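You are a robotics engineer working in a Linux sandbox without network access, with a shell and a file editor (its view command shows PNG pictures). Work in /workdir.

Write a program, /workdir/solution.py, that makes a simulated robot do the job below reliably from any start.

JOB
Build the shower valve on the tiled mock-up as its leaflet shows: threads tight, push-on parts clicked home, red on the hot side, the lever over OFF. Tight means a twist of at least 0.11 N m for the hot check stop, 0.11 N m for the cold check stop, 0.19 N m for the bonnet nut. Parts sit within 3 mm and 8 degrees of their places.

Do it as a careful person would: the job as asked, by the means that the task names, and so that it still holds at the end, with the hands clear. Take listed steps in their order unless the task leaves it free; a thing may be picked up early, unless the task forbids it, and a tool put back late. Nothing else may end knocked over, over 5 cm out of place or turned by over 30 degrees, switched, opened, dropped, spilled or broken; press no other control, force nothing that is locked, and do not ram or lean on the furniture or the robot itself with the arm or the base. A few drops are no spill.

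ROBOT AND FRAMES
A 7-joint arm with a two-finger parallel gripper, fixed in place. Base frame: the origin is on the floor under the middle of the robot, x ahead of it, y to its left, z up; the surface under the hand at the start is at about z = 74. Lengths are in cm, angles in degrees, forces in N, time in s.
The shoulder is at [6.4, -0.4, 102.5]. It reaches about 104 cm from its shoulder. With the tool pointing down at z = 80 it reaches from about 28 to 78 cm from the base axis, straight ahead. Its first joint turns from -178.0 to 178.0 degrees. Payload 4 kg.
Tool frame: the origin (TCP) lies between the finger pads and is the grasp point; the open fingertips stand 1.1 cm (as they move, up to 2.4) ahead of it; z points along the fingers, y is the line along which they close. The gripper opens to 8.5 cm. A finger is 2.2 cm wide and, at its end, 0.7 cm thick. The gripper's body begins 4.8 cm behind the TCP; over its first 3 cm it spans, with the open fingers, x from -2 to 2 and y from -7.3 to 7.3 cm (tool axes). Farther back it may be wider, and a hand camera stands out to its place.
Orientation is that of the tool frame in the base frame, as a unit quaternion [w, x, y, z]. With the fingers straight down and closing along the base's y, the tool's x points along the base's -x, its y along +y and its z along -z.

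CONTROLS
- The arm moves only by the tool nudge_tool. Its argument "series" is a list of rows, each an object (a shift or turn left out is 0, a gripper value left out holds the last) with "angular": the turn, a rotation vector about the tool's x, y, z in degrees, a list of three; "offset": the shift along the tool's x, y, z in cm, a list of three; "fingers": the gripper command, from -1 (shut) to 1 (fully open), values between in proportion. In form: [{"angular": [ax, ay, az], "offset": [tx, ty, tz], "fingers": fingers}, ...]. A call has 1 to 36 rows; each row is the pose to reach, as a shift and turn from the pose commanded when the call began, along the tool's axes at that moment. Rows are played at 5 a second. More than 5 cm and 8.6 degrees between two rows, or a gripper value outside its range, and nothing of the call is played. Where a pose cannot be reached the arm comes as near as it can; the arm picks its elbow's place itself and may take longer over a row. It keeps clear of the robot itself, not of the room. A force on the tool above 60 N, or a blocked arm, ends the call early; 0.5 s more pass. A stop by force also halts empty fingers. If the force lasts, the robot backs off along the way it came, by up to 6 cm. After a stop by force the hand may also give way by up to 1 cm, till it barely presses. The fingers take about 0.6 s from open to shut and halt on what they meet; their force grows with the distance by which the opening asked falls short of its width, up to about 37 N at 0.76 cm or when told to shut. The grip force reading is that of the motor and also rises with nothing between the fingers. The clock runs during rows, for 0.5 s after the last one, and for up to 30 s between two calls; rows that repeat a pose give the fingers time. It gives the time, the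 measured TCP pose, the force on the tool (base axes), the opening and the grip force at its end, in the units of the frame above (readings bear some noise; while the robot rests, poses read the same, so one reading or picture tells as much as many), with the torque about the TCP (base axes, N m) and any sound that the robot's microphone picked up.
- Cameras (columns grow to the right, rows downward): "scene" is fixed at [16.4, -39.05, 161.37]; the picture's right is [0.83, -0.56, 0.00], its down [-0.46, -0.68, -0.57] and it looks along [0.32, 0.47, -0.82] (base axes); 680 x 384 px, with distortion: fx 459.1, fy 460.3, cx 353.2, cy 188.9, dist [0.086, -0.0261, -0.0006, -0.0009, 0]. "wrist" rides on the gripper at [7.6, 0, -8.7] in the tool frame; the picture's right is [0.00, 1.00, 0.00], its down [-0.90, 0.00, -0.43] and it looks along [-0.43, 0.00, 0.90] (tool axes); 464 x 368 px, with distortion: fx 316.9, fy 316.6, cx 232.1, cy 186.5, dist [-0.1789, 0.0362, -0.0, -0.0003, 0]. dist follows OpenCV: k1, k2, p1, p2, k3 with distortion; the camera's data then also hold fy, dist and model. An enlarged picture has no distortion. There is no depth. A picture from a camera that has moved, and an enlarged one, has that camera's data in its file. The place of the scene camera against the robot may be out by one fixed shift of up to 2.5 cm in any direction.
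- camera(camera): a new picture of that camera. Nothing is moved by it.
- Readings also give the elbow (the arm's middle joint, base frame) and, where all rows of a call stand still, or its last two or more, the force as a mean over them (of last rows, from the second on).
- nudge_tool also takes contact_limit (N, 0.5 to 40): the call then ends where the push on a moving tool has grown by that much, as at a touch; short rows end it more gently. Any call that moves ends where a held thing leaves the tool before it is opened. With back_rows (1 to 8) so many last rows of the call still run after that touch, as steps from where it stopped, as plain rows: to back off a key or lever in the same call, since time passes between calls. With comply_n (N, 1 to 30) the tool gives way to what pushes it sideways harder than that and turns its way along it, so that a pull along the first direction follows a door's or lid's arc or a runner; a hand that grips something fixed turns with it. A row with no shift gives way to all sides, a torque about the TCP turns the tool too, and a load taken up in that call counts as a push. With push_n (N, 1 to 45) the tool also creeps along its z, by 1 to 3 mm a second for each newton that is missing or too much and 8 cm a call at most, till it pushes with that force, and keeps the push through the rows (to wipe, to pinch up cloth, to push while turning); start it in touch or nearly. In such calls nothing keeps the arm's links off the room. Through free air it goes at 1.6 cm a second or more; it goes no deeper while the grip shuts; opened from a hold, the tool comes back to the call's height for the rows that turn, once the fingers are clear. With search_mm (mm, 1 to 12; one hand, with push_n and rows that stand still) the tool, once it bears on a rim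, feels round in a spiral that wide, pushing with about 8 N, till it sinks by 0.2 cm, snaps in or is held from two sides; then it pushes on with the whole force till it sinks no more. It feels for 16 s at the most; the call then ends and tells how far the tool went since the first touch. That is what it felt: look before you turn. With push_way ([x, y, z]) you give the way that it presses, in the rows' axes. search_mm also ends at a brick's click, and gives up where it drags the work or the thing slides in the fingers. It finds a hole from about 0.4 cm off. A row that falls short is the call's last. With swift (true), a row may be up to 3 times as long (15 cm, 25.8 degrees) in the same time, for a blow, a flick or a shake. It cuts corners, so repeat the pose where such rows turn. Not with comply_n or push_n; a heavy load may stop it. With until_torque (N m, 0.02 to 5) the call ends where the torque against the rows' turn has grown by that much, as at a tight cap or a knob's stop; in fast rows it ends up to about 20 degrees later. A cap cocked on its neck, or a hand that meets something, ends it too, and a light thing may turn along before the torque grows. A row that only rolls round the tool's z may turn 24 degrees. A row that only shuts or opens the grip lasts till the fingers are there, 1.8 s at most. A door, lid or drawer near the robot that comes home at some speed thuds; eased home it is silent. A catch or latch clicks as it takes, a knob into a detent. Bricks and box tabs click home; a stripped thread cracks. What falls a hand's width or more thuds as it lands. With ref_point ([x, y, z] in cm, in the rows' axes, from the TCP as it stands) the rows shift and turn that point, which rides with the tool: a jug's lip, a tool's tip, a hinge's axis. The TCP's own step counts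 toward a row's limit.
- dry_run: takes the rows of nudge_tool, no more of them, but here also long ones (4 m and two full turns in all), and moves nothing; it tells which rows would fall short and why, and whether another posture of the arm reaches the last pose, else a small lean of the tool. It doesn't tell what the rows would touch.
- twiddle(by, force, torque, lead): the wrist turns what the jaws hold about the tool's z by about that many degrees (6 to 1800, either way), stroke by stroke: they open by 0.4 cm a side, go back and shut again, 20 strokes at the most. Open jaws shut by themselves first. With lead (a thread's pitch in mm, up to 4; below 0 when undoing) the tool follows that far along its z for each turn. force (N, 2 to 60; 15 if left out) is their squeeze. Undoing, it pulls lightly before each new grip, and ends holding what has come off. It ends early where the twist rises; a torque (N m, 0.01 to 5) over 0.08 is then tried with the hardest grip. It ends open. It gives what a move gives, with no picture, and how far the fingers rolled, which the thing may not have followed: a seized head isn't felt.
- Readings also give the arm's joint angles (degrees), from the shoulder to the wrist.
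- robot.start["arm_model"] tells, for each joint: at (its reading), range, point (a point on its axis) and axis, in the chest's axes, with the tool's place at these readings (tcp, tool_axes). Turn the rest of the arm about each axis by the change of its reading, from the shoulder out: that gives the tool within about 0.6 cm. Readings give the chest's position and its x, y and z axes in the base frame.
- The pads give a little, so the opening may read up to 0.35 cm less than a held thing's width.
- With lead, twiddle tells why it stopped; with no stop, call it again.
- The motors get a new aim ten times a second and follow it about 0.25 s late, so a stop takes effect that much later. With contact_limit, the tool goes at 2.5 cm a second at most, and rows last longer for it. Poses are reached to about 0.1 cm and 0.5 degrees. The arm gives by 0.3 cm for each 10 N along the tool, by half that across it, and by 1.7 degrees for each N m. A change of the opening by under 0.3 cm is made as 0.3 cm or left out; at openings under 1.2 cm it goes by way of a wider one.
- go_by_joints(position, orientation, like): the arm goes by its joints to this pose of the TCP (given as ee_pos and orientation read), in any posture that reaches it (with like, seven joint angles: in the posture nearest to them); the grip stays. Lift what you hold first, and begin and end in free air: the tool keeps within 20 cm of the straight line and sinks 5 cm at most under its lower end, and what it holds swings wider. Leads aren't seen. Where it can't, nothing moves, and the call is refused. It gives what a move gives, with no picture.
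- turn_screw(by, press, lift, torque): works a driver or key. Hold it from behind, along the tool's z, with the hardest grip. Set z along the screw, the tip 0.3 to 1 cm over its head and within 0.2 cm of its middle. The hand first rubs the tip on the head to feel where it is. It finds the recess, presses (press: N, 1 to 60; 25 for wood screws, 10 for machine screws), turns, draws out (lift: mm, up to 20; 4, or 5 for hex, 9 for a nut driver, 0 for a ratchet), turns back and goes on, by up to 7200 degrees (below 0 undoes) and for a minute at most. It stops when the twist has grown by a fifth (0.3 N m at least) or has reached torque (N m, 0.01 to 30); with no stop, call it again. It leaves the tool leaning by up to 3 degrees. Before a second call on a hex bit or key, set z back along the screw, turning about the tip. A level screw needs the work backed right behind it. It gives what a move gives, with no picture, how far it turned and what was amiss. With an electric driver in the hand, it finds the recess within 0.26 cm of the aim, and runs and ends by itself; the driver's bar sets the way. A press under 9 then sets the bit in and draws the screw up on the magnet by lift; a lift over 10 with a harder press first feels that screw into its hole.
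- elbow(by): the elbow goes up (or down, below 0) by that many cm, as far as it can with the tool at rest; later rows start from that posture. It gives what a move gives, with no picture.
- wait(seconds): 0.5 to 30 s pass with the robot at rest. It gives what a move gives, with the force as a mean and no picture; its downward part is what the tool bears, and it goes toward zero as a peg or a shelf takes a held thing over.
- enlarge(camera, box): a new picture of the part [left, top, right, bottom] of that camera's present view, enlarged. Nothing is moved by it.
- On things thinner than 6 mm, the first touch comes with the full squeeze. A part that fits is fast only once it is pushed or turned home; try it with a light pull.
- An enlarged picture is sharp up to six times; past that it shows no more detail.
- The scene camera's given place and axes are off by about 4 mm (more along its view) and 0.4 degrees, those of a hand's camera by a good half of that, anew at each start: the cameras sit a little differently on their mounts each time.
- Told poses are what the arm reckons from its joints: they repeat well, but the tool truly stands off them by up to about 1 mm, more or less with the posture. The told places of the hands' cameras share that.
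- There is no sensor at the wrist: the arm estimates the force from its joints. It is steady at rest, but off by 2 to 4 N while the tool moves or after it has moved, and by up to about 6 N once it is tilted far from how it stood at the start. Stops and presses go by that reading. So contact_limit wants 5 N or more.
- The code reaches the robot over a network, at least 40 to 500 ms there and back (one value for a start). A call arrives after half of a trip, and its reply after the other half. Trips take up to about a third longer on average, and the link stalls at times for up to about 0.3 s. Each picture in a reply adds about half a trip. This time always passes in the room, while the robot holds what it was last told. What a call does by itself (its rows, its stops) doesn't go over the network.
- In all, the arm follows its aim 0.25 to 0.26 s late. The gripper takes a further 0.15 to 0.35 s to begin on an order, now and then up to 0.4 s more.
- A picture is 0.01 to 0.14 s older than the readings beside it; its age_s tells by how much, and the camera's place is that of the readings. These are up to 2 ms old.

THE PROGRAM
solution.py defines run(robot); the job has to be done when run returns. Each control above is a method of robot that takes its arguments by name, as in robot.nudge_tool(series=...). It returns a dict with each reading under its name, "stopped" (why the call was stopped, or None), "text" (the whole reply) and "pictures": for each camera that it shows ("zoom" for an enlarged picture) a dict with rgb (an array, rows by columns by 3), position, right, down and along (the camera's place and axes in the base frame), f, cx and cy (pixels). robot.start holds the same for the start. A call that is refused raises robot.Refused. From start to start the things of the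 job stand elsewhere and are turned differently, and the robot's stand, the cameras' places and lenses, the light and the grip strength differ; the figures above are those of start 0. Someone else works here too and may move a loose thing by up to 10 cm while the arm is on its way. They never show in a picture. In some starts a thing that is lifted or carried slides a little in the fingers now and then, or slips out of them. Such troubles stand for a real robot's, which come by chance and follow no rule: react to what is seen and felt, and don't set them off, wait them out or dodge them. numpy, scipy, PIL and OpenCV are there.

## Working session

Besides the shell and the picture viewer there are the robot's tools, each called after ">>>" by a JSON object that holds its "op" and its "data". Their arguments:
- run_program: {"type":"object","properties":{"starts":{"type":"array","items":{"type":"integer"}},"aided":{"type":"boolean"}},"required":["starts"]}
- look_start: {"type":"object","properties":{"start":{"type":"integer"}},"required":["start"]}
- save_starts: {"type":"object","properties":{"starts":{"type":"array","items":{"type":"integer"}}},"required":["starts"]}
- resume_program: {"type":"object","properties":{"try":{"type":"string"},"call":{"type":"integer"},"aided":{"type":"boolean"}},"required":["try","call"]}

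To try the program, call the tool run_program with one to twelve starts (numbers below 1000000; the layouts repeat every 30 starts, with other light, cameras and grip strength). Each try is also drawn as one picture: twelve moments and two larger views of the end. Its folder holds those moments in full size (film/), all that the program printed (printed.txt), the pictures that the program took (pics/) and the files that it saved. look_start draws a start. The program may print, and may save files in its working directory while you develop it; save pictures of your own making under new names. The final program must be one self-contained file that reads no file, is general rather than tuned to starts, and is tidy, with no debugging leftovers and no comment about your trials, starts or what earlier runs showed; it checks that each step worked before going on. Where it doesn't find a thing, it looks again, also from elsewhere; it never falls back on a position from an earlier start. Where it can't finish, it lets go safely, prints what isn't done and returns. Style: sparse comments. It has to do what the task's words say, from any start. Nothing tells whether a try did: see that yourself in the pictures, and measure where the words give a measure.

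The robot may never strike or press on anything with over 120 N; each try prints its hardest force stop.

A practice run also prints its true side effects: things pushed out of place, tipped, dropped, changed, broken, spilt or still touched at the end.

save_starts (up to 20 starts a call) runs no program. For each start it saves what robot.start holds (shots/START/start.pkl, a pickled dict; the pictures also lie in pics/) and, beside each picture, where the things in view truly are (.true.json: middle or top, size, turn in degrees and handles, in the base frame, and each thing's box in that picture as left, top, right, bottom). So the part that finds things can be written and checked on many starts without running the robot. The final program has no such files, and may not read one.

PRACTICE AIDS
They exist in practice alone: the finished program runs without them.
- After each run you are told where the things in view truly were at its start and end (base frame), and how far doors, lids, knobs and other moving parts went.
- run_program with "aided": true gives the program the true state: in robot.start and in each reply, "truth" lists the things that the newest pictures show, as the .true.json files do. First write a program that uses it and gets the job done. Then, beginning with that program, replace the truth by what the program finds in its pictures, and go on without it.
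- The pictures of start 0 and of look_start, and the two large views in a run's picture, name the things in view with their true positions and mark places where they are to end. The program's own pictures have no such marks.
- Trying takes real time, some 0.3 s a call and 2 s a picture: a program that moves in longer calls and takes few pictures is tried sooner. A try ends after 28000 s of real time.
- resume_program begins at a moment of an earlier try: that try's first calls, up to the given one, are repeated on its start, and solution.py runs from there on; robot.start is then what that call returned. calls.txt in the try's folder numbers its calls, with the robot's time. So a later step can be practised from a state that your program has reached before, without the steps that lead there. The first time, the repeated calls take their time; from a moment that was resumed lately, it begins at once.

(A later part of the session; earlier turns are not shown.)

>>> {"op": "run_program", "data": {"starts": [520,521,522,523,524,525,526,527,528,529]}}

```text
start 520: the program ran to its end; ended at 1056 s after 452 calls; force stops 0; side effects: none; picture: runs/050_start520/film.png
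truly, at the start (base frame, cm): scald limit ring middle [71.9, -19.2, 74.8], turned 35.0 degrees; chrome sleeve middle [67.0, -25.5, 76.5], turned -173.0 degrees; shower trim plate middle [56.7, 24.9, 75.6], turned -145.0 degrees; hot check stop middle [43.5, -15.7, 75.0], turned -143.0 degrees; cold check stop middle [72.7, -39.1, 75.0], turned 55.0 degrees; mixer cartridge middle [46.7, -0.6, 75.7], turned -78.0 degrees; bonnet nut middle [56.8, -16.7, 75.3], turned -157.0 degrees; handle spline middle [52.1, -24.3, 74.9], turned 111.0 degrees; shower lever middle [81.5, 30.5, 75.8], turned 143.0 degrees; index cap middle [65.7, -32.6, 74.7], turned -20.0 degrees; air fill nipple middle [52.0, 44.2, 77.4], turned -90.0 degrees; hammer arrestor middle [59.0, 44.2, 78.9], turned -90.0 degrees
truly, at the end (base frame, cm): chrome sleeve middle [60.0, -2.0, 82.1], turned 162.0 degrees; shower trim plate middle [60.0, -2.0, 81.4], turned -90.0 degrees; shower lever middle [56.7, -2.0, 86.6], turned -90.0 degrees; index cap middle [60.0, -2.0, 88.6], turned 10.0 degrees
mixer cartridge: the fingers met something on their way down
The valve is built.

start 521: the program ran to its end; ended at 1160 s after 457 calls; force stops 0; side effects: none; picture: runs/050_start521/film.png
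truly, at the start (base frame, cm): scald limit ring middle [55.6, -31.1, 74.8], turned 58.0 degrees; chrome sleeve middle [73.5, -46.4, 76.5], turned 46.0 degrees; shower trim plate middle [46.1, 17.7, 75.6], turned -177.0 degrees; hot check stop middle [56.9, -51.2, 75.0], turned 3.0 degrees; cold check stop middle [41.7, -16.9, 75.0], turned -151.0 degrees; mixer cartridge middle [74.9, -3.4, 75.7], turned 75.0 degrees; bonnet nut middle [49.3, -33.4, 75.3], turned -174.0 degrees; handle spline middle [67.3, -29.3, 74.9], turned 97.0 degrees; shower lever middle [87.0, 20.9, 75.8], turned 100.0 degrees; index cap middle [55.2, -23.3, 74.7], turned -18.0 degrees
truly, at the end (base frame, cm): chrome sleeve middle [60.1, -7.0, 82.1], turned 122.0 degrees; shower trim plate middle [60.1, -7.0, 81.4], turned -90.0 degrees; shower lever middle [56.8, -7.0, 86.6], turned -91.0 degrees; index cap middle [60.0, -7.0, 88.6], turned 21.0 degrees
hot check stop: it is not where it was
trim plate: the part slipped out of the fingers
lever: it is turned by 5 degrees
The valve is built.

start 522: the program ran to its end; ended at 1174 s after 457 calls; force stops 0; side effects: none; picture: runs/050_start522/film.png
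truly, at the start (base frame, cm): scald limit ring middle [74.5, -8.4, 74.8], turned -167.0 degrees; chrome sleeve middle [62.5, -33.6, 76.5], turned -145.0 degrees; shower trim plate middle [55.7, 27.5, 75.6], turned -117.0 degrees; hot check stop middle [53.0, -26.1, 75.0], turned -96.0 degrees; cold check stop middle [73.7, -20.5, 75.0], turned -42.0 degrees; mixer cartridge middle [55.6, -16.5, 75.7], turned 174.0 degrees; bonnet nut middle [81.3, -20.1, 75.3], turned 85.0 degrees; handle spline middle [44.8, -10.6, 74.9], turned -30.0 degrees; shower lever middle [74.8, 29.5, 75.8], turned -180.0 degrees; index cap middle [46.6, -20.2, 74.7], turned -9.0 degrees
truly, at the end (base frame, cm): chrome sleeve middle [60.0, 8.0, 82.1], turned -57.0 degrees; shower trim plate middle [60.0, 8.0, 81.4], turned -90.0 degrees; shower lever middle [56.8, 8.0, 86.6], turned -90.0 degrees; index cap middle [60.0, 8.0, 88.6], turned 7.0 degrees
chrome sleeve: the part slipped out of the fingers
index cap: the part slipped out of the fingers
The valve is built.

start 523: the program ran to its end; ended at 972 s after 409 calls; force stops 0; side effects: none; picture: runs/050_start523/film.png
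truly, at the start (base frame, cm): scald limit ring middle [54.2, -22.9, 74.8], turned -26.0 degrees; chrome sleeve middle [53.0, -36.1, 76.5], turned -63.0 degrees; shower trim plate middle [50.2, 24.8, 75.6], turned -78.0 degrees; hot check stop middle [67.6, 11.3, 75.0], turned -75.0 degrees; cold check stop middle [49.2, -16.8, 75.0], turned 80.0 degrees; mixer cartridge middle [73.7, -26.5, 75.7], turned 52.0 degrees; bonnet nut middle [74.4, -9.2, 75.3], turned 12.0 degrees; handle spline middle [48.5, -27.3, 74.9], turned -28.0 degrees; shower lever middle [69.4, 29.2, 75.8], turned 179.0 degrees; index cap middle [78.4, -36.1, 74.7], turned -35.0 degrees; air fill nipple middle [52.0, 44.2, 77.4], turned -90.0 degrees; hammer arrestor middle [59.0, 44.2, 78.9], turned -90.0 degrees; blue riser pipe middle [52.0, 50.8, 77.6], turned -90.0 degrees; red riser pipe middle [59.0, 50.8, 77.6], turned -90.0 degrees; test gauge middle [66.0, 44.2, 78.6], turned -90.0 degrees
truly, at the end (base frame, cm): chrome sleeve middle [60.1, -2.0, 82.1], turned -68.0 degrees; shower trim plate middle [60.1, -2.0, 81.4], turned -90.0 degrees; shower lever middle [56.8, -2.1, 86.6], turned -90.0 degrees; index cap middle [60.0, -2.0, 88.6], turned 25.0 degrees
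The valve is built.

start 524: the program ran to its end; ended at 978 s after 401 calls; force stops 0; side effects: none; picture: runs/050_start524/film.png
truly, at the start (base frame, cm): scald limit ring middle [74.5, 11.6, 74.8], turned 164.0 degrees; chrome sleeve middle [72.7, -5.5, 76.5], turned -163.0 degrees; shower trim plate middle [61.2, 33.8, 75.6], turned -175.0 degrees; hot check stop middle [53.6, -8.9, 75.0], turned -176.0 degrees; cold check stop middle [72.0, -16.0, 75.0], turned -43.0 degrees; mixer cartridge middle [57.6, -17.3, 75.7], turned -16.0 degrees; bonnet nut middle [53.9, -32.8, 75.3], turned -132.0 degrees; handle spline middle [76.2, -24.8, 74.9], turned -111.0 degrees; shower lever middle [43.6, 17.2, 75.8], turned -100.0 degrees; index cap middle [40.3, -5.1, 74.7], turned 19.0 degrees; blue pex stub middle [31.7, -64.8, 88.8], turned -175.0 degrees
truly, at the end (base frame, cm): chrome sleeve middle [60.0, 8.0, 82.1], turned -94.0 degrees; shower trim plate middle [60.1, 8.1, 81.4], turned -91.0 degrees; shower lever middle [56.7, 8.0, 86.6], turned -91.0 degrees; index cap middle [60.0, 8.0, 88.6], turned 30.0 degrees
The valve is built.

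start 525: the program ran to its end; ended at 1060 s after 411 calls; force stops 0; side effects: none; picture: runs/050_start525/film.png
truly, at the start (base frame, cm): scald limit ring middle [68.8, -9.5, 74.8], turned 97.0 degrees; chrome sleeve middle [48.2, -3.6, 76.5], turned -25.0 degrees; shower trim plate middle [62.4, 28.5, 75.6], turned 53.0 degrees; hot check stop middle [74.9, -29.4, 75.0], turned 25.0 degrees; cold check stop middle [66.9, -35.2, 75.0], turned 164.0 degrees; mixer cartridge middle [61.2, -16.7, 75.7], turned -33.0 degrees; bonnet nut middle [35.3, -16.5, 75.3], turned -173.0 degrees; handle spline middle [72.4, -15.1, 74.9], turned -144.0 degrees; shower lever middle [84.2, 27.8, 75.8], turned 152.0 degrees; index cap middle [50.4, -11.2, 74.7], turned -149.0 degrees
truly, at the end (base frame, cm): chrome sleeve middle [65.1, 3.0, 82.1], turned 20.0 degrees; shower trim plate middle [65.1, 3.0, 81.4], turned -90.0 degrees; shower lever middle [61.8, 3.0, 86.6], turned -90.0 degrees; index cap middle [65.0, 3.0, 88.6], turned -140.0 degrees
The valve is built.

start 526: the program ran to its end; ended at 971 s after 414 calls; force stops 0; side effects: none; picture: runs/050_start526/film.png
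truly, at the start (base frame, cm): scald limit ring middle [74.7, 7.1, 74.8], turned -5.0 degrees; chrome sleeve middle [74.1, 30.0, 76.5], turned 78.0 degrees; shower trim plate middle [46.6, 55.7, 75.6], turned -94.0 degrees; hot check stop middle [44.8, 26.2, 75.0], turned -56.0 degrees; cold check stop middle [54.7, 14.3, 75.0], turned -10.0 degrees; mixer cartridge middle [70.2, -10.3, 75.7], turned -25.0 degrees; bonnet nut middle [35.1, 9.5, 75.3], turned 122.0 degrees; handle spline middle [62.1, 9.1, 74.9], turned 73.0 degrees; shower lever middle [63.8, 51.8, 75.8], turned 132.0 degrees; index cap middle [55.9, -0.1, 74.7], turned 29.0 degrees
truly, at the end (base frame, cm): chrome sleeve middle [60.0, 28.1, 82.1], turned 108.0 degrees; shower trim plate middle [60.1, 28.1, 81.4], turned -89.0 degrees; shower lever middle [56.8, 27.9, 86.6], turned -89.0 degrees; index cap middle [60.0, 28.0, 88.6], turned 29.0 degrees
The valve is built.

start 527: the program ran to its end; ended at 1121 s after 464 calls; force stops 0; side effects: none; picture: runs/050_start527/film.png
truly, at the start (base frame, cm): scald limit ring middle [79.5, -36.1, 74.8], turned 117.0 degrees; chrome sleeve middle [66.8, -26.5, 76.5], turned 95.0 degrees; shower trim plate middle [39.4, 19.4, 75.6], turned -91.0 degrees; hot check stop middle [64.8, -9.2, 75.0], turned -144.0 degrees; cold check stop middle [45.9, -16.8, 75.0], turned 81.0 degrees; mixer cartridge middle [52.4, -28.1, 75.7], turned -80.0 degrees; bonnet nut middle [41.1, 0.0, 75.3], turned 142.0 degrees; handle spline middle [59.2, -22.2, 74.9], turned -119.0 degrees; shower lever middle [61.0, 27.2, 75.8], turned 166.0 degrees; index cap middle [65.8, -14.9, 74.7], turned 6.0 degrees
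truly, at the end (base frame, cm): chrome sleeve middle [59.9, 3.0, 82.1], turned 165.0 degrees; shower trim plate middle [59.8, 3.0, 81.4], turned -87.0 degrees; shower lever middle [56.8, 2.9, 86.6], turned -89.0 degrees; index cap middle [60.0, 3.0, 88.6], turned 67.0 degrees
trim plate: the part slipped out of the fingers
index cap: the part slipped out of the fingers
The valve is built.

start 528: the program ran to its end; ended at 2131 s after 668 calls; force stops 0; side effects: none; picture: runs/050_start528/film.png
truly, at the start (base frame, cm): scald limit ring middle [23.7, -57.9, 74.8], turned 108.0 degrees; chrome sleeve middle [31.0, -61.8, 76.5], turned 174.0 degrees; shower trim plate middle [55.0, -11.9, 75.6], turned -100.0 degrees; hot check stop middle [25.2, -49.1, 75.0], turned 63.0 degrees; cold check stop middle [11.6, -53.5, 75.0], turned -15.0 degrees; mixer cartridge middle [33.2, -82.8, 75.7], turned -171.0 degrees; bonnet nut middle [36.7, -28.5, 75.3], turned 149.0 degrees; handle spline middle [28.5, -39.4, 74.9], turned 88.0 degrees; shower lever middle [84.1, -35.4, 75.8], turned 33.0 degrees; index cap middle [18.5, -62.6, 74.7], turned -93.0 degrees
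truly, at the end (base frame, cm): chrome sleeve middle [48.1, -43.9, 82.1], turned -162.0 degrees; shower trim plate middle [48.1, -43.9, 81.4], turned -135.0 degrees; shower lever middle [45.8, -41.6, 86.6], turned -134.0 degrees; index cap middle [48.1, -43.9, 88.6], turned -58.0 degrees
lever: the part slipped out of the fingers
The valve is built.

start 529: the program ran to its end; ended at 1003 s after 397 calls; force stops 0; side effects: none; picture: runs/050_start529/film.png
truly, at the start (base frame, cm): scald limit ring middle [56.6, -33.0, 74.8], turned -59.0 degrees; chrome sleeve middle [72.7, -5.5, 76.5], turned -23.0 degrees; shower trim plate middle [43.2, 34.7, 75.6], turned -160.0 degrees; hot check stop middle [65.6, -10.0, 75.0], turned 107.0 degrees; cold check stop middle [57.8, -19.0, 75.0], turned 39.0 degrees; mixer cartridge middle [63.8, -25.6, 75.7], turned 88.0 degrees; bonnet nut middle [71.6, -15.7, 75.3], turned -92.0 degrees; handle spline middle [36.5, 0.4, 74.9], turned 133.0 degrees; shower lever middle [66.3, 37.5, 75.8], turned 123.0 degrees; index cap middle [57.6, -9.9, 74.7], turned -156.0 degrees
truly, at the end (base frame, cm): chrome sleeve middle [60.0, 8.0, 82.1], turned 41.0 degrees; shower trim plate middle [59.9, 8.0, 81.4], turned -90.0 degrees; shower lever middle [56.8, 8.0, 86.6], turned -89.0 degrees; index cap middle [60.0, 8.0, 88.6], turned -146.0 degrees
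The valve is built.
```

```bash
cd /workdir && sed -n 1150,1480p solution.py
```

```text
    if room < 0:
        return math.inf
    balls = moved(balls, p, R)
    gaps = clearances(balls, blocks)
    if gaps.min() < 0.08 or (balls[:, 2] - balls[:, 3]).min() < BENCH + 0.1:
        return math.inf
    roll = wrap(hand_angles(R)[0] - reach.azimuth(p))
    return 0.004 * max(25 - room, 0) ** 2 + 2 * (np.maximum(1 - gaps / margin, 0) ** 2).sum() + 0.002 * abs(roll)


def lean_cost(tilt):
    """Leaning costs more with the camera on the low side."""
    return abs(tilt) / 30 + (tilt / (80 if tilt > 0 else 50)) ** 2


def vantage(reach, site, target, distance, along=None):
    """A pose of the open hand from which the camera sees the target: from above, or slanting along a way."""
    blocks, balls, poses = site.blocks(), hand_balls(8.5), []
    for yaw, tilt, extra in itertools.product(range(0, 360, 20), (-24, -10, 0, 12, 25, 38, 50, 62, 74), (0, 6)):
        p, R = camera_pose(target, distance + extra, site.yaw + yaw, tilt)
        sight = R @ LENS_AXES[:, 2]
        line = np.pad(target - np.outer(np.linspace(3, distance, 20), sight), ((0, 0), (0, 1)))
        hidden = target[2] < TILE and clearances(line, site.mockup).min() < 1.5
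        slant = math.degrees(math.acos(min(-sight[2], 1)))
        wish = abs(slant - 15) / 25 if along is None else 5 * abs(abs(sight @ along) - 0.65)
        poses.append((wish + 3 * hidden + extra / 10, p, R))
    best = (math.inf,)
    for cost, p, R in sorted(poses, key=lambda pose: pose[0]):
        if cost < best[0]:
            best = min(best, (cost + strain(reach, p, R, balls, blocks, 3), p, R), key=lambda pose: pose[0])
    if len(best) == 1:
        raise Trouble("there is no place to look from")
    return best[1:]


@dataclass
class Grasp:
    p: np.ndarray
    R: np.ndarray
    held: Part       # in the hand's axes
    width: float
    opening: float
    away: np.ndarray  # the way out


def holds(line, width, opening, limits):
    """Where in the hand the middle of a line to be gripped lies best, also off to either side, and how good that is.

    The fingertips stay beyond each limit, a plane given by its normal and its level from that middle.
    """
    tip = fingertip(width)
    across, depth = (a.ravel() for a in np.meshgrid(np.linspace(-1.2, 1.2, 25), np.arange(-0.9, 1.6, 0.05)))
    places = np.column_stack([across, 0 * across, tip - depth])
    points = places[:, None] + np.linspace(-0.5, 0.5, 21)[:, None] * line
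    length = ((abs(points[..., 0]) < 1.05) & (points[..., 2] < tip - 0.05)).mean(1) * np.linalg.norm(line)
    tips = np.vstack([hand_balls(w)[:12, :3] for w in (width, opening)])
    free = length > 0.25
    for normal, level in limits:
        free &= (tips @ normal).min() - places @ normal >= level
    merit = np.minimum(length, 1.7) - 0.2 * abs(across) + 0.05 * depth
    choices = [(free, 0), (free & (across > 0.55), 2), (free & (across < -0.55), 2)]
    return [(places[some][merit[some].argmax()], merit[some].max() - loss) for some, loss in choices if some.any()]


def grasps(part, limit):
    """Ways to take the part that keep the fingertips beyond a plane in its axes, with their costs, the cheapest first."""
    kind, slanted, rows = part.kind, part.slanted, []
    grips = [(*grip, False) for grip in kind.grips]
    if abs(part.axis[2]) < 0.2 and kind.height < 6 and not kind.keyed and limit[0][2] < 0.5:
        grips.append((0, kind.height, kind.height, 0, True))
    any_yaw = not slanted and (limit[0][2] > 0.5 or not kind.keyed)
    banks = (0, 8, -8, 15, -15, 22, -22, 28, -28) if slanted or kind.keyed else (0,)
    tilts = (0, 8, -8, 16, -16, 24, -24, 32, -32, 40, -40, 48, -48, 55, 62)
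    for rank, tilt, bank, spare in itertools.product(range(len(grips)), tilts, banks, (1.5, 0.7)):
        low, high, width, wall, ends = grips[rank]
        if ends and bank:
            continue
        middle, known = part.p + part.axis * (low + high) / 2, {}
        along = bearing(part.axis) + 90 * ends if slanted else bearing(part.R[:, 0]) + 90
        for yaw in range(0, 360, 10) if any_yaw else (along, along + 180):
            R, level = hand_axes(yaw, tilt, bank), hand_axes(yaw, tilt)
            axes = level.T @ part.squared_to(level).R
            key = 0 if any_yaw else yaw
            if key not in known:
                line = axes[:, 0] * kind.radius if ends else axes[:, 2] * (high - low)
                limits = [(R[2], part.hull[:, 2].min() + 0.2 - middle[2]),
                          (axes @ limit[0], limit[1] - limit[0][2] * (low + high) / 2),
                          (-wall * axes[:, 2], (low - high) / 2)]
                known[key] = holds(line, width, width + spare, limits)
            for place, merit in known[key]:
                held = Part(kind, place - axes[:, 2] * (low + high) / 2, axes)
                cost = lean_cost(tilt) + abs(bank) / (8 if slanted else 3) + rank + (spare < 1) + 2 - merit
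                rows.append((cost, Grasp(middle - R @ place, R, held, width, width + spare, R @ level[2])))
    return sorted(rows, key=lambda row: row[0])


def repeat_cost(grasp, failed):
    return 4 * sum(np.linalg.norm(other.p - grasp.p) < 3 and np.trace(other.R.T @ grasp.R) > 2.8 for other in failed)


def awkward_grasp(reach, site, part, failed):
    """Any pinch that gets a cornered part out; the jaws may turn it as they close."""
    kind, blocks, best = part.kind, site.blocks(part.kind), (math.inf,)
    skin = part.skin
    level, middle = skin[:, 2].min(), skin.mean(0)
    heights = {level + 0.25, max(level + 0.25, middle[2] - 0.5)}
    for yaw, tilt, bank in itertools.product(range(0, 360, 15), (0, 4, -4, 9, -9, 16, -16, 26, -26, 40), (0, 14, -14, 28, -28)):
        R = hand_axes(site.yaw + yaw, tilt, bank)
        for across, height in itertools.product(np.linspace(-1, 1, 11) * (kind.span / 2 + 0.3), heights):
            tip = at_height(middle + across * heading(site.yaw + yaw), height + 1.1 * abs(R[2, 0]) + 2 * abs(R[2, 1]))
            x, y, z = ((skin - tip) @ R).T
            near, firm = y[(abs(x) < 1.3) & (z < 0.2)], y[(abs(x) < 1) & (z < -0.15)]
            if len(firm) < 6 or np.ptp(near) > 7.7:
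                continue
            width, opening = np.ptp(firm) + 0.01, np.ptp(near) + 0.8
            cost = 20 * np.ptp(y[abs(x) < 2.5]) / width + 3 * abs(across) / kind.span + lean_cost(tilt) + abs(bank) / 10
            p = tip + R @ (0, (near.max() + near.min()) / 2, -fingertip(width))
            if cost < best[0] and reach.room(p + 4 * UP, R) > 0:
                cost += strain(reach, p, R, np.vstack([hand_balls(opening), hand_balls(width)]), blocks)
                grasp = Grasp(p, R, part.into(p, R), width, opening, R @ hand_axes(0, tilt)[2])
                best = min(best, (cost + repeat_cost(grasp, failed), grasp), key=lambda row: row[0])
    if len(best) == 1:
        raise Trouble("the hand cannot take it where it lies")
    return best[1]


def hand_for(held, goal):
    R = goal.R @ held.R.T
    return goal.p - R @ held.p, R


def setting(reach, site, held, width, rest, spots, slack=0.0):
    """The best goal for the held part, on its seat or, with a rest, on one of the spots: its cost and the goal."""
    kind = held.kind
    blocks, balls, best = site.blocks(kind), hand_balls(width + 0.8), (math.inf, None)
    goals = [kind.resting(rest, spot, 0, BENCH) for spot in spots] if rest else [site.seat(kind, kind.entry)]
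    for goal, spin in itertools.product(goals, [0] if kind.keyed and not rest else range(0, 360, 15)):
        goal = goal.shifted(0, UP * spin)
        p, R = hand_for(held, goal)
        if abs(R[2, 1]) < 0.1 + slack and R[2, 2] < 0.05 + slack and reach.room(p + UP * 7, R) > 0:
            radial = abs(goal.axis @ heading(reach.azimuth(goal.p)))
            cost = strain(reach, p + UP * slack, R, balls, blocks) + lean_cost(hand_angles(R)[1]) + 3 * radial
            best = min(best, (cost, goal), key=lambda row: row[0])
    return best


def plan_move(reach, site, part, failed=()):
    """How to take the part, and how to set it down on the bench first where it cannot go straight to its seat."""
    kind, spots = part.kind, site.free_spots(reach, part.kind, part.middle)
    blocks = np.vstack([site.blocks(kind), *part.blocks(1)])
    ways = [None, UPRIGHT] if part.axis[2] > 0.7 else [None, UPRIGHT, kind.lying] if part.axis[2] > -0.7 else [kind.lying]
    best = (math.inf,)
    for rank, (rest, slack) in enumerate([(rest, 0) for rest in ways] + [(ways[-1], 0.6)]):
        resting, known = rest and kind.resting(rest, np.zeros(3), 0, 0), {}
        if best[0] < 7 * rank:
            break
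        for cost, grasp in grasps(part, (resting.R[2], 0.2 - slack - resting.p[2]) if rest else (UP, kind.floor)):
            cost += 7 * rank + repeat_cost(grasp, failed)
            if cost < best[0] and reach.room(grasp.p + 4 * grasp.away, grasp.R) > 0:
                cost += strain(reach, grasp.p, grasp.R, np.vstack([hand_balls(grasp.opening), hand_balls(grasp.width)]), blocks)
                if cost < best[0]:
                    key = tuple(np.r_[grasp.held.R.ravel(), grasp.held.p].round(1))
                    if key not in known:
                        known[key] = setting(reach, site, grasp.held, grasp.width, rest, spots, slack)[0]
                    best = min(best, (cost + known[key], grasp, rest), key=lambda row: row[0])
    return best[1:] or (awkward_grasp(reach, site, part, failed), AS_HELD)


# ---------------------------------------------------------------- the job

SEARCH_ORDER = [PLATE, CARTRIDGE, NUT, RING, HOT_STOP, COLD_STOP, CAP, LEVER, SLEEVE, SPLINE]
# Where the camera looks, in the mock-up's axes; for the labels also from how far, and the hand's roll and tilt.
LABEL_VIEWS = [(0, 0, 26, 90, 0), (1, 9, 15, 90, 0), (1, -9, 15, 90, 0), (-4, -14, 36, 0, 20),
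               (0, 0, 24, 0, 0), (-4, 14, 36, 0, 20), (1, 9, 15, -90, 0), (1, -9, 15, -90, 0)]
SURVEY = [(8, -30), (-22, -30), (-22, -2), (-20, 26), (10, 26), (8, -3)]
WIDER_SURVEY = [(-8, 34), (-8, 10), (-32, 12), (-32, -16), (-8, -18), (-8, -46), (20, -40), (16, -14), (18, 14), (22, 36)]
PLAIN = 0.65  # the score of the mock-up in full view
GOOD = 0.33  # the score of a part's fit
FAINT, SURE = 0.2, 0.44  # its soundness


class Job:
    def __init__(self, robot):
        self.robot, self.arm = robot, Arm(robot)
        self.reach = self.arm.reach
        self.site = None
        self.checked, self.missed, self.failed = [], [], []

    def go(self, p, R, margin=2.0):
        held = self.arm.load and self.arm.load.kind
        self.arm.travel(p, R, self.site.blocks(held), margin)

    def open_to(self, width):
        """Sets the empty fingers, after rising as far as their sweep needs."""
        arm = self.arm
        if abs(arm.width - width) > 0.3:
            sweep = np.vstack([hand_balls(w) for w in np.linspace(arm.width, width, 7)])
            arm.rise(arm.p[2] + lift_needed(moved(sweep, arm.p, arm.R), self.site.blocks(), 0.4))
            arm.fingers(width)

    def view_from(self, pose, target=None, size=None):
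        self.open_to(8.5)
        self.go(*pose)
        return self.arm.look(self.site, target, size)

    def close_view(self, part, along=None):
        span = part.kind.span
        return self.view_from(vantage(self.reach, self.site, part.middle, max(20, 1.7 * span), along), part.middle, span + 5)

    def overview(self, target):
        pose = camera_pose(target, 42, self.site.yaw, LENS_TILT)
        if strain(self.reach, *pose, hand_balls(8.5), self.site.blocks(), 3) > 2:
            pose = vantage(self.reach, self.site, target, 38)
        return self.view_from(pose)

    # -------- finding things

    def find_mockup(self):
        arm, scene = self.arm, View(self.robot.start["pictures"]["scene"])
        arm.rise(103)
        score, middle, _ = spot_mockup(scene)
        sweep = [at_height(self.reach.shoulder + 58 * heading(azimuth), TILE) for azimuth in range(45, -61, -15)]
        for aim in [middle] * (score > PLAIN) + sweep:
            try:
                arm.travel(*camera_pose(aim, 34, self.reach.azimuth(aim) + 90, 0), Site(aim, 0).mockup)
                score, middle, yaw = spot_mockup(arm.look(None))
                if score > PLAIN and yaw is not None:
                    return self.calibrate(middle, yaw)
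            except Trouble as trouble:
                print(f"looking for the mock-up: {trouble}")
        raise GiveUp("the mock-up was not found")

    def calibrate(self, middle, yaw):
        arm, self.site = self.arm, Site(middle, yaw)
        views = [self.view_from(camera_pose(self.site.at(u, v, TILE), distance, yaw + roll, tilt))
                 for u, v, distance, roll, tilt in LABEL_VIEWS]
        middle, yaw, arm.shift, arm.error = fit_mockup(views, middle, yaw)
        self.site = Site(middle, yaw)
        spots = np.array([self.site.at(u, v, TILE) for u in (-6, 6) for v in (-6, -3, 3, 6)])
        self.site.tile = np.median([sample(view.log, view.project(spots)) for view in views[3:6]], axis=(0, 1))

    def candidates(self, view, kind, rests, levels):
        found = [part for level in levels for rest in rests
                 for part in sightings(view, kind, rest, level, self.site.open_at(level, kind))]
        return [part for part in found if not self.ruled_out(part, view)]

    def all_candidates(self, view, kind, levels):
        found = self.candidates(view, kind, kind.rests, levels)
        if kind is PLATE and all(part.score < 1.5 * GOOD for part in found):
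            found += leaning_plates(view)
        return found

    def ruled_out(self, part, view):
        """Whether that place has been looked at already, or another part is known and still seen there."""
        def close(other):
            return np.linalg.norm(other.middle - part.middle) < np.clip(0.7 * (other.kind.radius + part.kind.radius), 1.6, 2.5)

        others = [other for other in self.site.loose.values() if other.kind not in (part.kind, PLATE) and close(other)]
        return any(map(close, self.checked)) or any(
            match_resting([view], other, 0.3, 1).score > 0.6 * min(part.score, 1.3 * GOOD) for other in others)

    def survey(self):
        """Looks over the bench for the leaflet and the parts, and closer at those that are not plain to see."""
        site, unsure = self.site, []
        views = [self.overview(site.at(u, v)) for u, v in SURVEY]
        site.leaflet = find_leaflet(views, site.middle, site.yaw)

        def best_place(kind):
            found = [part for view in views for part in self.candidates(view, kind, kind.rests[:1], [BENCH])]
            return max(found, default=None, key=lambda part: part.score * sum(
                other.score ** 2 for other in found if np.linalg.norm(other.middle - part.middle) < 1))

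        for kind in SEARCH_ORDER:
            part = best_place(kind)
            if part and (part.score > 1.5 * GOOD or part.evidence > 12):
                site.loose[kind] = part
            else:
                unsure.append(kind)
        site.loose.update((kind, part) for kind in unsure if (part := best_place(kind)))
        for kind in unsure:
            try:
                self.locate(kind, site.middle)
            except (GiveUp, Trouble) as trouble:
                print(f"survey: {trouble}")

    def inspect(self, guess):
        """Two close looks at where the part should be; gives it as it lies there, or None."""
        kind, level = guess.kind, min(self.site.levels(), key=lambda z: abs(z - guess.hull[:, 2].min()))
        views = [self.close_view(guess)]

        def turned(part, rests, step):
            return [match_resting(views, kind.resting(rest, part.middle, yaw, level), 1.0, 1)
                    for rest in rests for yaw in range(0, 360, step if rest[0] % 180 or kind.keyed else 360)]

        found = self.all_candidates(views[0], kind, [level]) + [match_resting(views, guess, 0.6)]
        if level > BENCH or guess.leans:
            found.append(match_free(views, guess, 1, 30))
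        part = likeliest(found)
        if part.score > 0.6 * GOOD and (kind.span < 8 or part.score < 1.5 * GOOD and kind is not PLATE):
            found += turned(part, kind.rests, 45 if kind.span < 8 else 30)
            part = likeliest(found)
        if part.score < 0.8 * GOOD:
            return None
        views.append(self.close_view(part, part.axis))
        found = [other for other in found if np.linalg.norm(other.middle - part.middle) < 2 and other.score > 0.4 * part.score]
        found = [match_resting(views, other, 0.6, 1) for other in distinct(found)]
        part = likeliest(found)
        if level > BENCH or part.leans or part.score < 1.5 * GOOD:
            found += turned(part, [(tip, 0) for tip in (30, 60, 120, 150) if kind.span < 8], 60)
            leaning = likeliest(match_free(views, other, 2.5, 30) for other in distinct(found)[:3])
            if part.leans or leaning.evidence > 1.15 * part.evidence + 2 and np.abs(leaning.hull - part.hull)[:, 2].max() > 0.4:
                part = leaning
        plain = part.score > GOOD * (1.2 if part.leans else 1) or part.evidence > 25
        return replace(part, views=tuple(views)) if plain and part.hull[:, 2].min() > BENCH - 0.8 else None

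    def misses(self, part):
        return sum(other.kind is part.kind and np.linalg.norm(other.middle - part.middle) < 3 for other in self.missed)

    def belief(self, part):
        """How far a fit is believed; each failed try at taking it there counts against it."""
        return soundness(part.views, part) - 0.06 * self.misses(part)

    def locate(self, kind, near):
        """Finds the part: where it was last, then round about there, then all over the bench."""
        site, self.checked = self.site, []
        last = site.loose.get(kind)
        part = last and self.inspect(last)
        expected = part and np.linalg.norm(part.middle - last.middle) < 2 and self.misses(part) < 2
        if not (expected or part and self.belief(part) > SURE):
            site.loose.pop(kind, None)
            near = at_height(last.middle if last else near, BENCH)
```

```bash
cd /workdir && sed -n 1480,1785p solution.py
```

```text
            near = at_height(last.middle if last else near, BENCH)
            aims = [near]
            for places in (SURVEY, WIDER_SURVEY):
                aims += sorted((site.at(u, v) for u, v in places), key=lambda p: np.linalg.norm(p - near))
            part = self.search(kind, aims, [part] if part else [])
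        site.loose[kind] = part
        return part

    def search(self, kind, aims, fits):
        """Looks at one place after another; the longer that goes on, the less plain a fit has to be."""
        for count, aim in enumerate(aims):
            try:
                view = self.overview(aim)
                found = self.all_candidates(view, kind, self.site.levels())
                found = [match_resting([self.arm.look(self.site, guess.middle, kind.span + 5)], guess, 0.6)
                         for guess in distinct(found)[:4] if guess.score > 0.7 * GOOD]
                for guess in distinct(found):
                    if guess.score > 0.9 * GOOD and not self.ruled_out(guess, view):
                        part = self.inspect(guess)
                        if part and self.belief(part) > SURE:
                            return part
                        fits += [part] if part else []
                        self.checked.append(part or guess)
            except Trouble as trouble:
                print(f"looking for the {kind.name}: {trouble}")
                self.back_off()
            if any(self.belief(part) > SURE - 0.01 * count for part in fits):
                break
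        if not any(self.belief(part) > FAINT for part in fits):
            raise GiveUp(f"the {kind.name} was not found")
        return max(fits, key=self.belief)

    # -------- moving parts

    def pick(self, part):
        """Takes the part; tells how it is to be set down first, if it cannot go straight to its seat."""
        arm, kind = self.arm, part.kind
        self.missed.append(part)
        grasp, rest = plan_move(self.reach, self.site, part, self.failed)
        self.failed.append(grasp)
        tips = moved(hand_balls(grasp.opening), grasp.p, grasp.R)[:12, 2].min()
        back = grasp.away * (part.hull[:, 2].max() + 1.2 - tips) / grasp.away[2]
        self.open_to(grasp.opening)
        self.go(grasp.p + back, grasp.R, margin=1.0)
        view = arm.look(self.site, part.middle, kind.span + 3)
        seen = match_resting([view, *part.views], part, 0.3)
        there, nearby = match_resting([view], seen, 0.05, 0), match_resting([view], seen, 1.5)
        moved_on = np.linalg.norm(nearby.middle - seen.middle) > 0.4 and nearby.score > max(there.score + 0.15, GOOD)
        if moved_on or there.score < 0.5 * GOOD + 0.15 * part.score:
            raise Trouble("it is not where it was")
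        swing = turn(UP, bearing(seen.axis) - bearing(part.axis) if part.slanted else 0)
        p, R, part = seen.middle + swing @ (grasp.p - part.middle), swing @ grasp.R, seen
        arm.settle(p + back, R)
        if arm.touch(p, step=0.5):
            raise Trouble("the fingers met something on their way down")
        arm.settle(p, R)
        arm.fingers(0)
        if arm.width < 0.5 or rest != AS_HELD and abs(arm.width - grasp.width + 0.05) > 0.35:
            raise Trouble(f"the jaws closed to {arm.width:.1f} cm")
        arm.load, arm.held_width, arm.sounds = grasp.held, arm.width, ""
        if kind.keyed and rest != AS_HELD:
            spin = angle_about(grasp.held.axis, grasp.held.R[:, 0], part.into(p, R).R[:, 0])
            arm.load = grasp.held.shifted(0, grasp.held.axis * spin)
        del self.site.loose[kind]
        self.missed, self.failed = [], []
        out = self.site.way_out(part)
        caught = out.any() and arm.line(arm.p + out + UP * 0.2, step=0.5, contact_limit=30)
        if caught or arm.line(arm.p + UP * 2.5, step=0.8, contact_limit=30):
            self.let_go()
            raise Trouble("it does not lift")
        return rest

    def see_load(self):
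        """Measures how the part sits in the fingers; tells whether it has shifted there."""
        arm, held = self.arm, self.arm.load
        view = arm.look(self.site, held.out_of(arm.p, arm.R).middle, held.kind.span + 3.5)
        part, jaws = held.out_of(*view.tool), view.tool[1][:, 1]
        across = unit(np.cross(jaws, part.middle - view.origin))
        frame, spin = np.array([across, jaws, np.cross(across, jaws)]), [part.axis * 10] * held.kind.keyed
        still = match([view], part, frame * [[0.3], [0.1], [0.08]], [jaws * 3])
        slid = match([view], part, frame * [[1.2], [0.1], [1.2]], [jaws * 3] + spin, starts=4)
        turned = match([view], part, frame * [[1.8], [0.1], [1.5]], [jaws * 35] + spin, starts=5)
        seen = slid if beats(slid, still) or np.linalg.norm(still.middle - part.middle) > 0.25 else still
        seen = turned if beats(turned, seen) else seen
        if seen.score > 0.8 * GOOD or seen.evidence > still.evidence + 10:
            arm.load = seen.into(*view.tool)
        return np.abs(arm.load.hull - held.hull).max() > 0.35

    def foot(self):
        return self.arm.load.out_of(*self.arm.measured()).p

    def lower(self, goal, lift):
        """Brings the held part over the goal and lowers it from there till it touches."""
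        p, R = hand_for(self.arm.load, goal)
        self.arm.settle(p + UP * lift, R)
        self.arm.touch(p - UP * 0.25, step=0.3)

    def let_go(self):
        arm = self.arm
        part = self.site.loose[arm.load.kind] = arm.load.out_of(*arm.measured())
        arm.release(arm.held_width + 0.9)
        return part

    def goal(self, rest):
        arm = self.arm
        spots = self.site.free_spots(self.reach, arm.load.kind, arm.p)
        goals = (setting(self.reach, self.site, arm.load, arm.held_width, rest, spots, slack)[1] for slack in (0, 0.35, 0.7))
        return next((goal for goal in goals if goal), None)

    def set_down(self, rest):
        """Puts the held part on the bench: in this rest if the hand allows it, else in another or just as it is held."""
        arm, kind = self.arm, self.arm.load.kind
        for _ in range(3):
            goal = rest != AS_HELD and (self.goal(rest) or self.goal(UPRIGHT) or self.goal(kind.lying))
            if not goal:
                spot = self.site.free_spots(self.reach, kind, arm.p)[0]
                goal = arm.load.out_of(spot + UP * arm.balls()[:, 2].max(), hand_axes(self.reach.azimuth(spot)))
            p, R = hand_for(arm.load, goal)
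            self.go(p + UP * 2, R, margin=1.5)
            if rest == AS_HELD or not self.see_load():
                break
        self.lower(goal, 2)
        self.let_go()
        arm.line(arm.p + UP * (kind.height + 1), step=1.5)

    def bring_over_seat(self, lift):
        """Gives the goal that the part then hangs over; None if it has to be taken anew for that."""
        arm, site, held = self.arm, self.site, self.arm.load
        for _ in range(3):
            goal = self.goal(None)
            if goal is None:
                break
            p, R = hand_for(arm.load, goal)
            p, (u, v) = p + UP * lift, site.place(arm.p)
            beside = p + heading(site.yaw) * math.copysign(8, u)
            if PLATE not in site.built and max(abs(u), abs(v)) > TILE_HALF and held.kind.span < 4:
                if strain(self.reach, beside, R, arm.balls(), site.blocks()) < 2:
                    self.go(beside, R, margin=1.5)
            self.go(p, R, margin=0.9)
            if not self.see_load():
                break
            if arm.load.axis @ held.axis < 0.994 and held.kind is not PLATE:
                return None
        return goal

    def set_in(self):
        """Sets the held part on its seat and lets go; False, with the part still held, if it does not go in."""
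        arm, site, kind = self.arm, self.site, self.arm.load.kind
        entry, clear = TILE + kind.entry, site.top + 1.0
        goal = self.bring_over_seat(clear - entry)
        if goal is None:
            return False
        self.lower(goal, clear - entry)
        if self.foot()[2] > entry + 0.3:
            still, down = [{"offset": [0, 0, 0]}] * 3, (-arm.R[2]).tolist()
            arm.call("nudge_tool", series=still, push_n=14, search_mm=4, push_way=down)
        off = self.foot() - goal.p
        if off[2] < 0.3 and np.linalg.norm(off[:2]) < 0.4 or "snap" in arm.sounds:
            self.let_go()
            return True
        arm.rise(arm.p[2] + clear - self.foot()[2])
        return False

    # -------- making parts fast

    def stand_over(self, kind, opening, tips):
        """The upright hand's pose over the seated part, with its fingertips at this height when at this opening."""
        site = self.site
        p = at_height(site.seat(kind, 0).p, tips + fingertip(opening))
        blocks, now = np.vstack([site.blocks(kind), *site.built[kind].blocks(1)]), hand_angles(self.arm.R)[0]
        yaw = min(now + np.arange(-180, 180, 15),
                  key=lambda a: abs(a - now) / 200 + strain(self.reach, p, hand_axes(a), hand_balls(opening), blocks))
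        return p, hand_axes(yaw)

    def hover(self, p, R, opening):
        arm, p = self.arm, at_height(p, self.site.top + 3.2)
        arm.rise(p[2])
        self.go(p, R, margin=0.5)
        if abs(arm.width - opening) > 0.3:
            arm.fingers(opening)
        arm.settle(p, R)

    def screw(self, kind, by, torque):
        """Turns the seated part; tells whether the twist rose to the torque."""
        arm, width = self.arm, kind.grips[0][2]
        p, R = self.stand_over(kind, width, TILE + kind.entry + kind.floor + 0.3)
        if np.linalg.norm(rotvec(R @ arm.R.T)) > 6 or np.linalg.norm(arm.p - p) > 1.5:
            self.hover(p, R, width + 1.2)
            if arm.touch(p, step=0.5):
                raise Trouble("the fingers met something on their way down")
        arm.settle(p, R)
        for _ in range(3):
            reply = arm.call("twiddle", by=by, lead=math.copysign(1.5, by), torque=torque)
            if reply["stopped"] or by < 0:
                break
        if arm.width < width + 0.4:
            arm.fingers(width + 0.9)
        arm.rise(self.site.top + 3.2)
        return "rose to the torque" in str(reply["stopped"])

    def press(self, kind, forces):
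        """Feels for the seated part with the fingertips and bears on it; gives the height of its foot over the tile."""
        arm, (opening, height) = self.arm, kind.press
        p, R = self.stand_over(kind, opening, TILE + kind.entry + height + 0.6)
        self.hover(p, R, opening)
        above = TILE + height + fingertip(arm.width)
        arm.touch(at_height(p, above + kind.home - 0.7), step=0.3)
        foot = arm.measured()[0][2] - above
        if forces and kind.home - 0.4 < foot < kind.entry + 0.45:
            foot = arm.push(forces) - above
        arm.rise(self.site.top + 3.2)
        return foot

    def see_foot(self, kind):
        """Looks at the seated part from two sides; gives the height of its foot over the tile."""
        part = self.site.built[kind]
        self.arm.rise(self.site.top + 3.2)
        seen = match_free([self.close_view(part), self.close_view(part, part.axis)], part, 1, 5)
        if seen.score < GOOD:
            raise Trouble("it is not seen on its seat")
        return seen.p[2] - TILE

    def fasten(self, kind):
        """Screws or presses the seated part home and checks that it is there."""
        arm, site = self.arm, self.site
        site.built[kind] = site.seat(kind, kind.entry)
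        del site.loose[kind]
        if kind.keyed:
            arm.rise(site.top + 3.2)
            seen = match_resting([self.close_view(site.built[kind])], site.built[kind], 0.6)
            if seen.score > GOOD and site.twist(seen) > 3.5:
                raise Trouble(f"it is turned by {site.twist(seen):.0f} degrees")
        tight = not kind.torque or self.screw(kind, 1500, kind.torque)
        forces = () if kind.torque else (15, 25, 35, 45, 54) if kind.clicks else (10, 20)
        foot = self.press(kind, forces) if kind.press else self.see_foot(kind)
        home = -0.4 < foot - kind.home < 0.25
        if kind.torque and not (tight and home):
            if foot < kind.entry + 0.4:
                self.screw(kind, -1200, 2 * kind.torque)
            raise Trouble("it did not come tight at its place")
        if not home or kind.clicks and "snap" not in arm.sounds:
            raise Trouble("it did not go home")
        site.built[kind] = site.seat(kind, kind.home)

    def back_off(self):
        arm = self.arm
        arm.p, arm.R = arm.measured()
        try:
            if arm.load is None and arm.reply["grip_force"] > 5 and arm.width > 0.5:
                arm.fingers(arm.width + 1)
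            if self.reach.room(arm.p + 4 * UP, arm.R) > 0:
                arm.rise(arm.p[2] + 4)
        except Trouble as trouble:
            print(f"backing off: {trouble}")

    def install(self, kind):
        arm, site, near, tries_on_seat = self.arm, self.site, self.site.middle, 0
        for _ in range(14):
            try:
                if arm.load is not None:
                    self.set_down(UPRIGHT)
                part = self.locate(kind, near)
                if tries_on_seat > 1 or not site.seats(part):
                    rest, tries_on_seat = self.pick(part), 0
                    if rest or not self.set_in():
                        self.set_down(rest or UPRIGHT)
                        continue
                tries_on_seat += 1
                return self.fasten(kind)
            except Trouble as trouble:
                print(f"{kind.name}: {trouble}")
                near = arm.measured()[0]
                if kind in site.built:
                    site.loose[kind] = site.built.pop(kind)
                self.back_off()
        raise GiveUp(f"the {kind.name} would not go in")

    def withdraw(self):
        """Puts down what is still held and takes the hand away from the work."""
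        arm = self.arm
        for _ in range(2):
            try:
                if arm.load is not None:
                    self.set_down(UPRIGHT)
                if self.site:
                    p = self.site.at(-18, 0, 104)
                    self.go(p, hand_axes(self.reach.azimuth(p)))
                return
            except Trouble as trouble:
                print(f"withdrawing: {trouble}")
                self.back_off()


def run(robot):
    job, to_do = Job(robot), list(STEPS)
    try:
        job.find_mockup()
        job.survey()
        while to_do:
            job.install(to_do[0])
            to_do.pop(0)
    except Exception as reason:
        print(f"Stopped: {reason}. Not done: {', '.join(kind.name for kind in to_do)}.")
    else:
        print("The valve is built.")
    job.withdraw()
```

```bash
cd /workdir && cmp solution.py dev/final_v4.py && echo same; ls runs/050_start520/film; ls runs/050_start520/pics | head -80 | tr '\n' ' '; cat runs/050_start520/printed.txt
```

```text
same
00_0s.png
01_24s.png
02_44s.png
03_97s.png
04_184s.png
05_247s.png
06_367s.png
07_474s.png
08_586s.png
09_767s.png
10_900s.png
11_1056s.png
000_scene.json 000_scene.png 000_wrist.json 000_wrist.png 004_wrist.json 004_wrist.png 006_wrist.json 006_wrist.png 008_wrist.json 008_wrist.png 011_wrist.json 011_wrist.png 013_wrist.json 013_wrist.png 016_wrist.json 016_wrist.png 018_wrist.json 018_wrist.png 022_wrist.json 022_wrist.png 024_wrist.json 024_wrist.png 027_wrist.json 027_wrist.png 029_wrist.json 029_wrist.png 033_wrist.json 033_wrist.png 038_wrist.json 038_wrist.png 041_wrist.json 041_wrist.png 044_wrist.json 044_wrist.png 048_zoom.json 048_zoom.png 051_zoom.json 051_zoom.png 054_zoom.json 054_zoom.png 069_zoom.json 069_zoom.png 091_zoom.json 091_zoom.png 094_zoom.json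 094_zoom.png 099_zoom.json 099_zoom.png 112_zoom.json 112_zoom.png 142_zoom.json 142_zoom.png 144_zoom.json 144_zoom.png 153_zoom.json 153_zoom.png 167_zoom.json 167_zoom.png 169_zoom.json 169_zoom.png 174_zoom.json 174_zoom.png 193_zoom.json 193_zoom.png 195_zoom.json 195_zoom.png 199_zoom.json 199_zoom.png 211_zoom.json 211_zoom.png 239_zoom.json 239_zoom.png 241_zoom.json 241_zoom.png 245_zoom.json 245_zoom.png 252_zoom.json 252_zoom.png 273_zoom.json 273_zoom.png mixer cartridge: the fingers met something on their way down
The valve is built.
```

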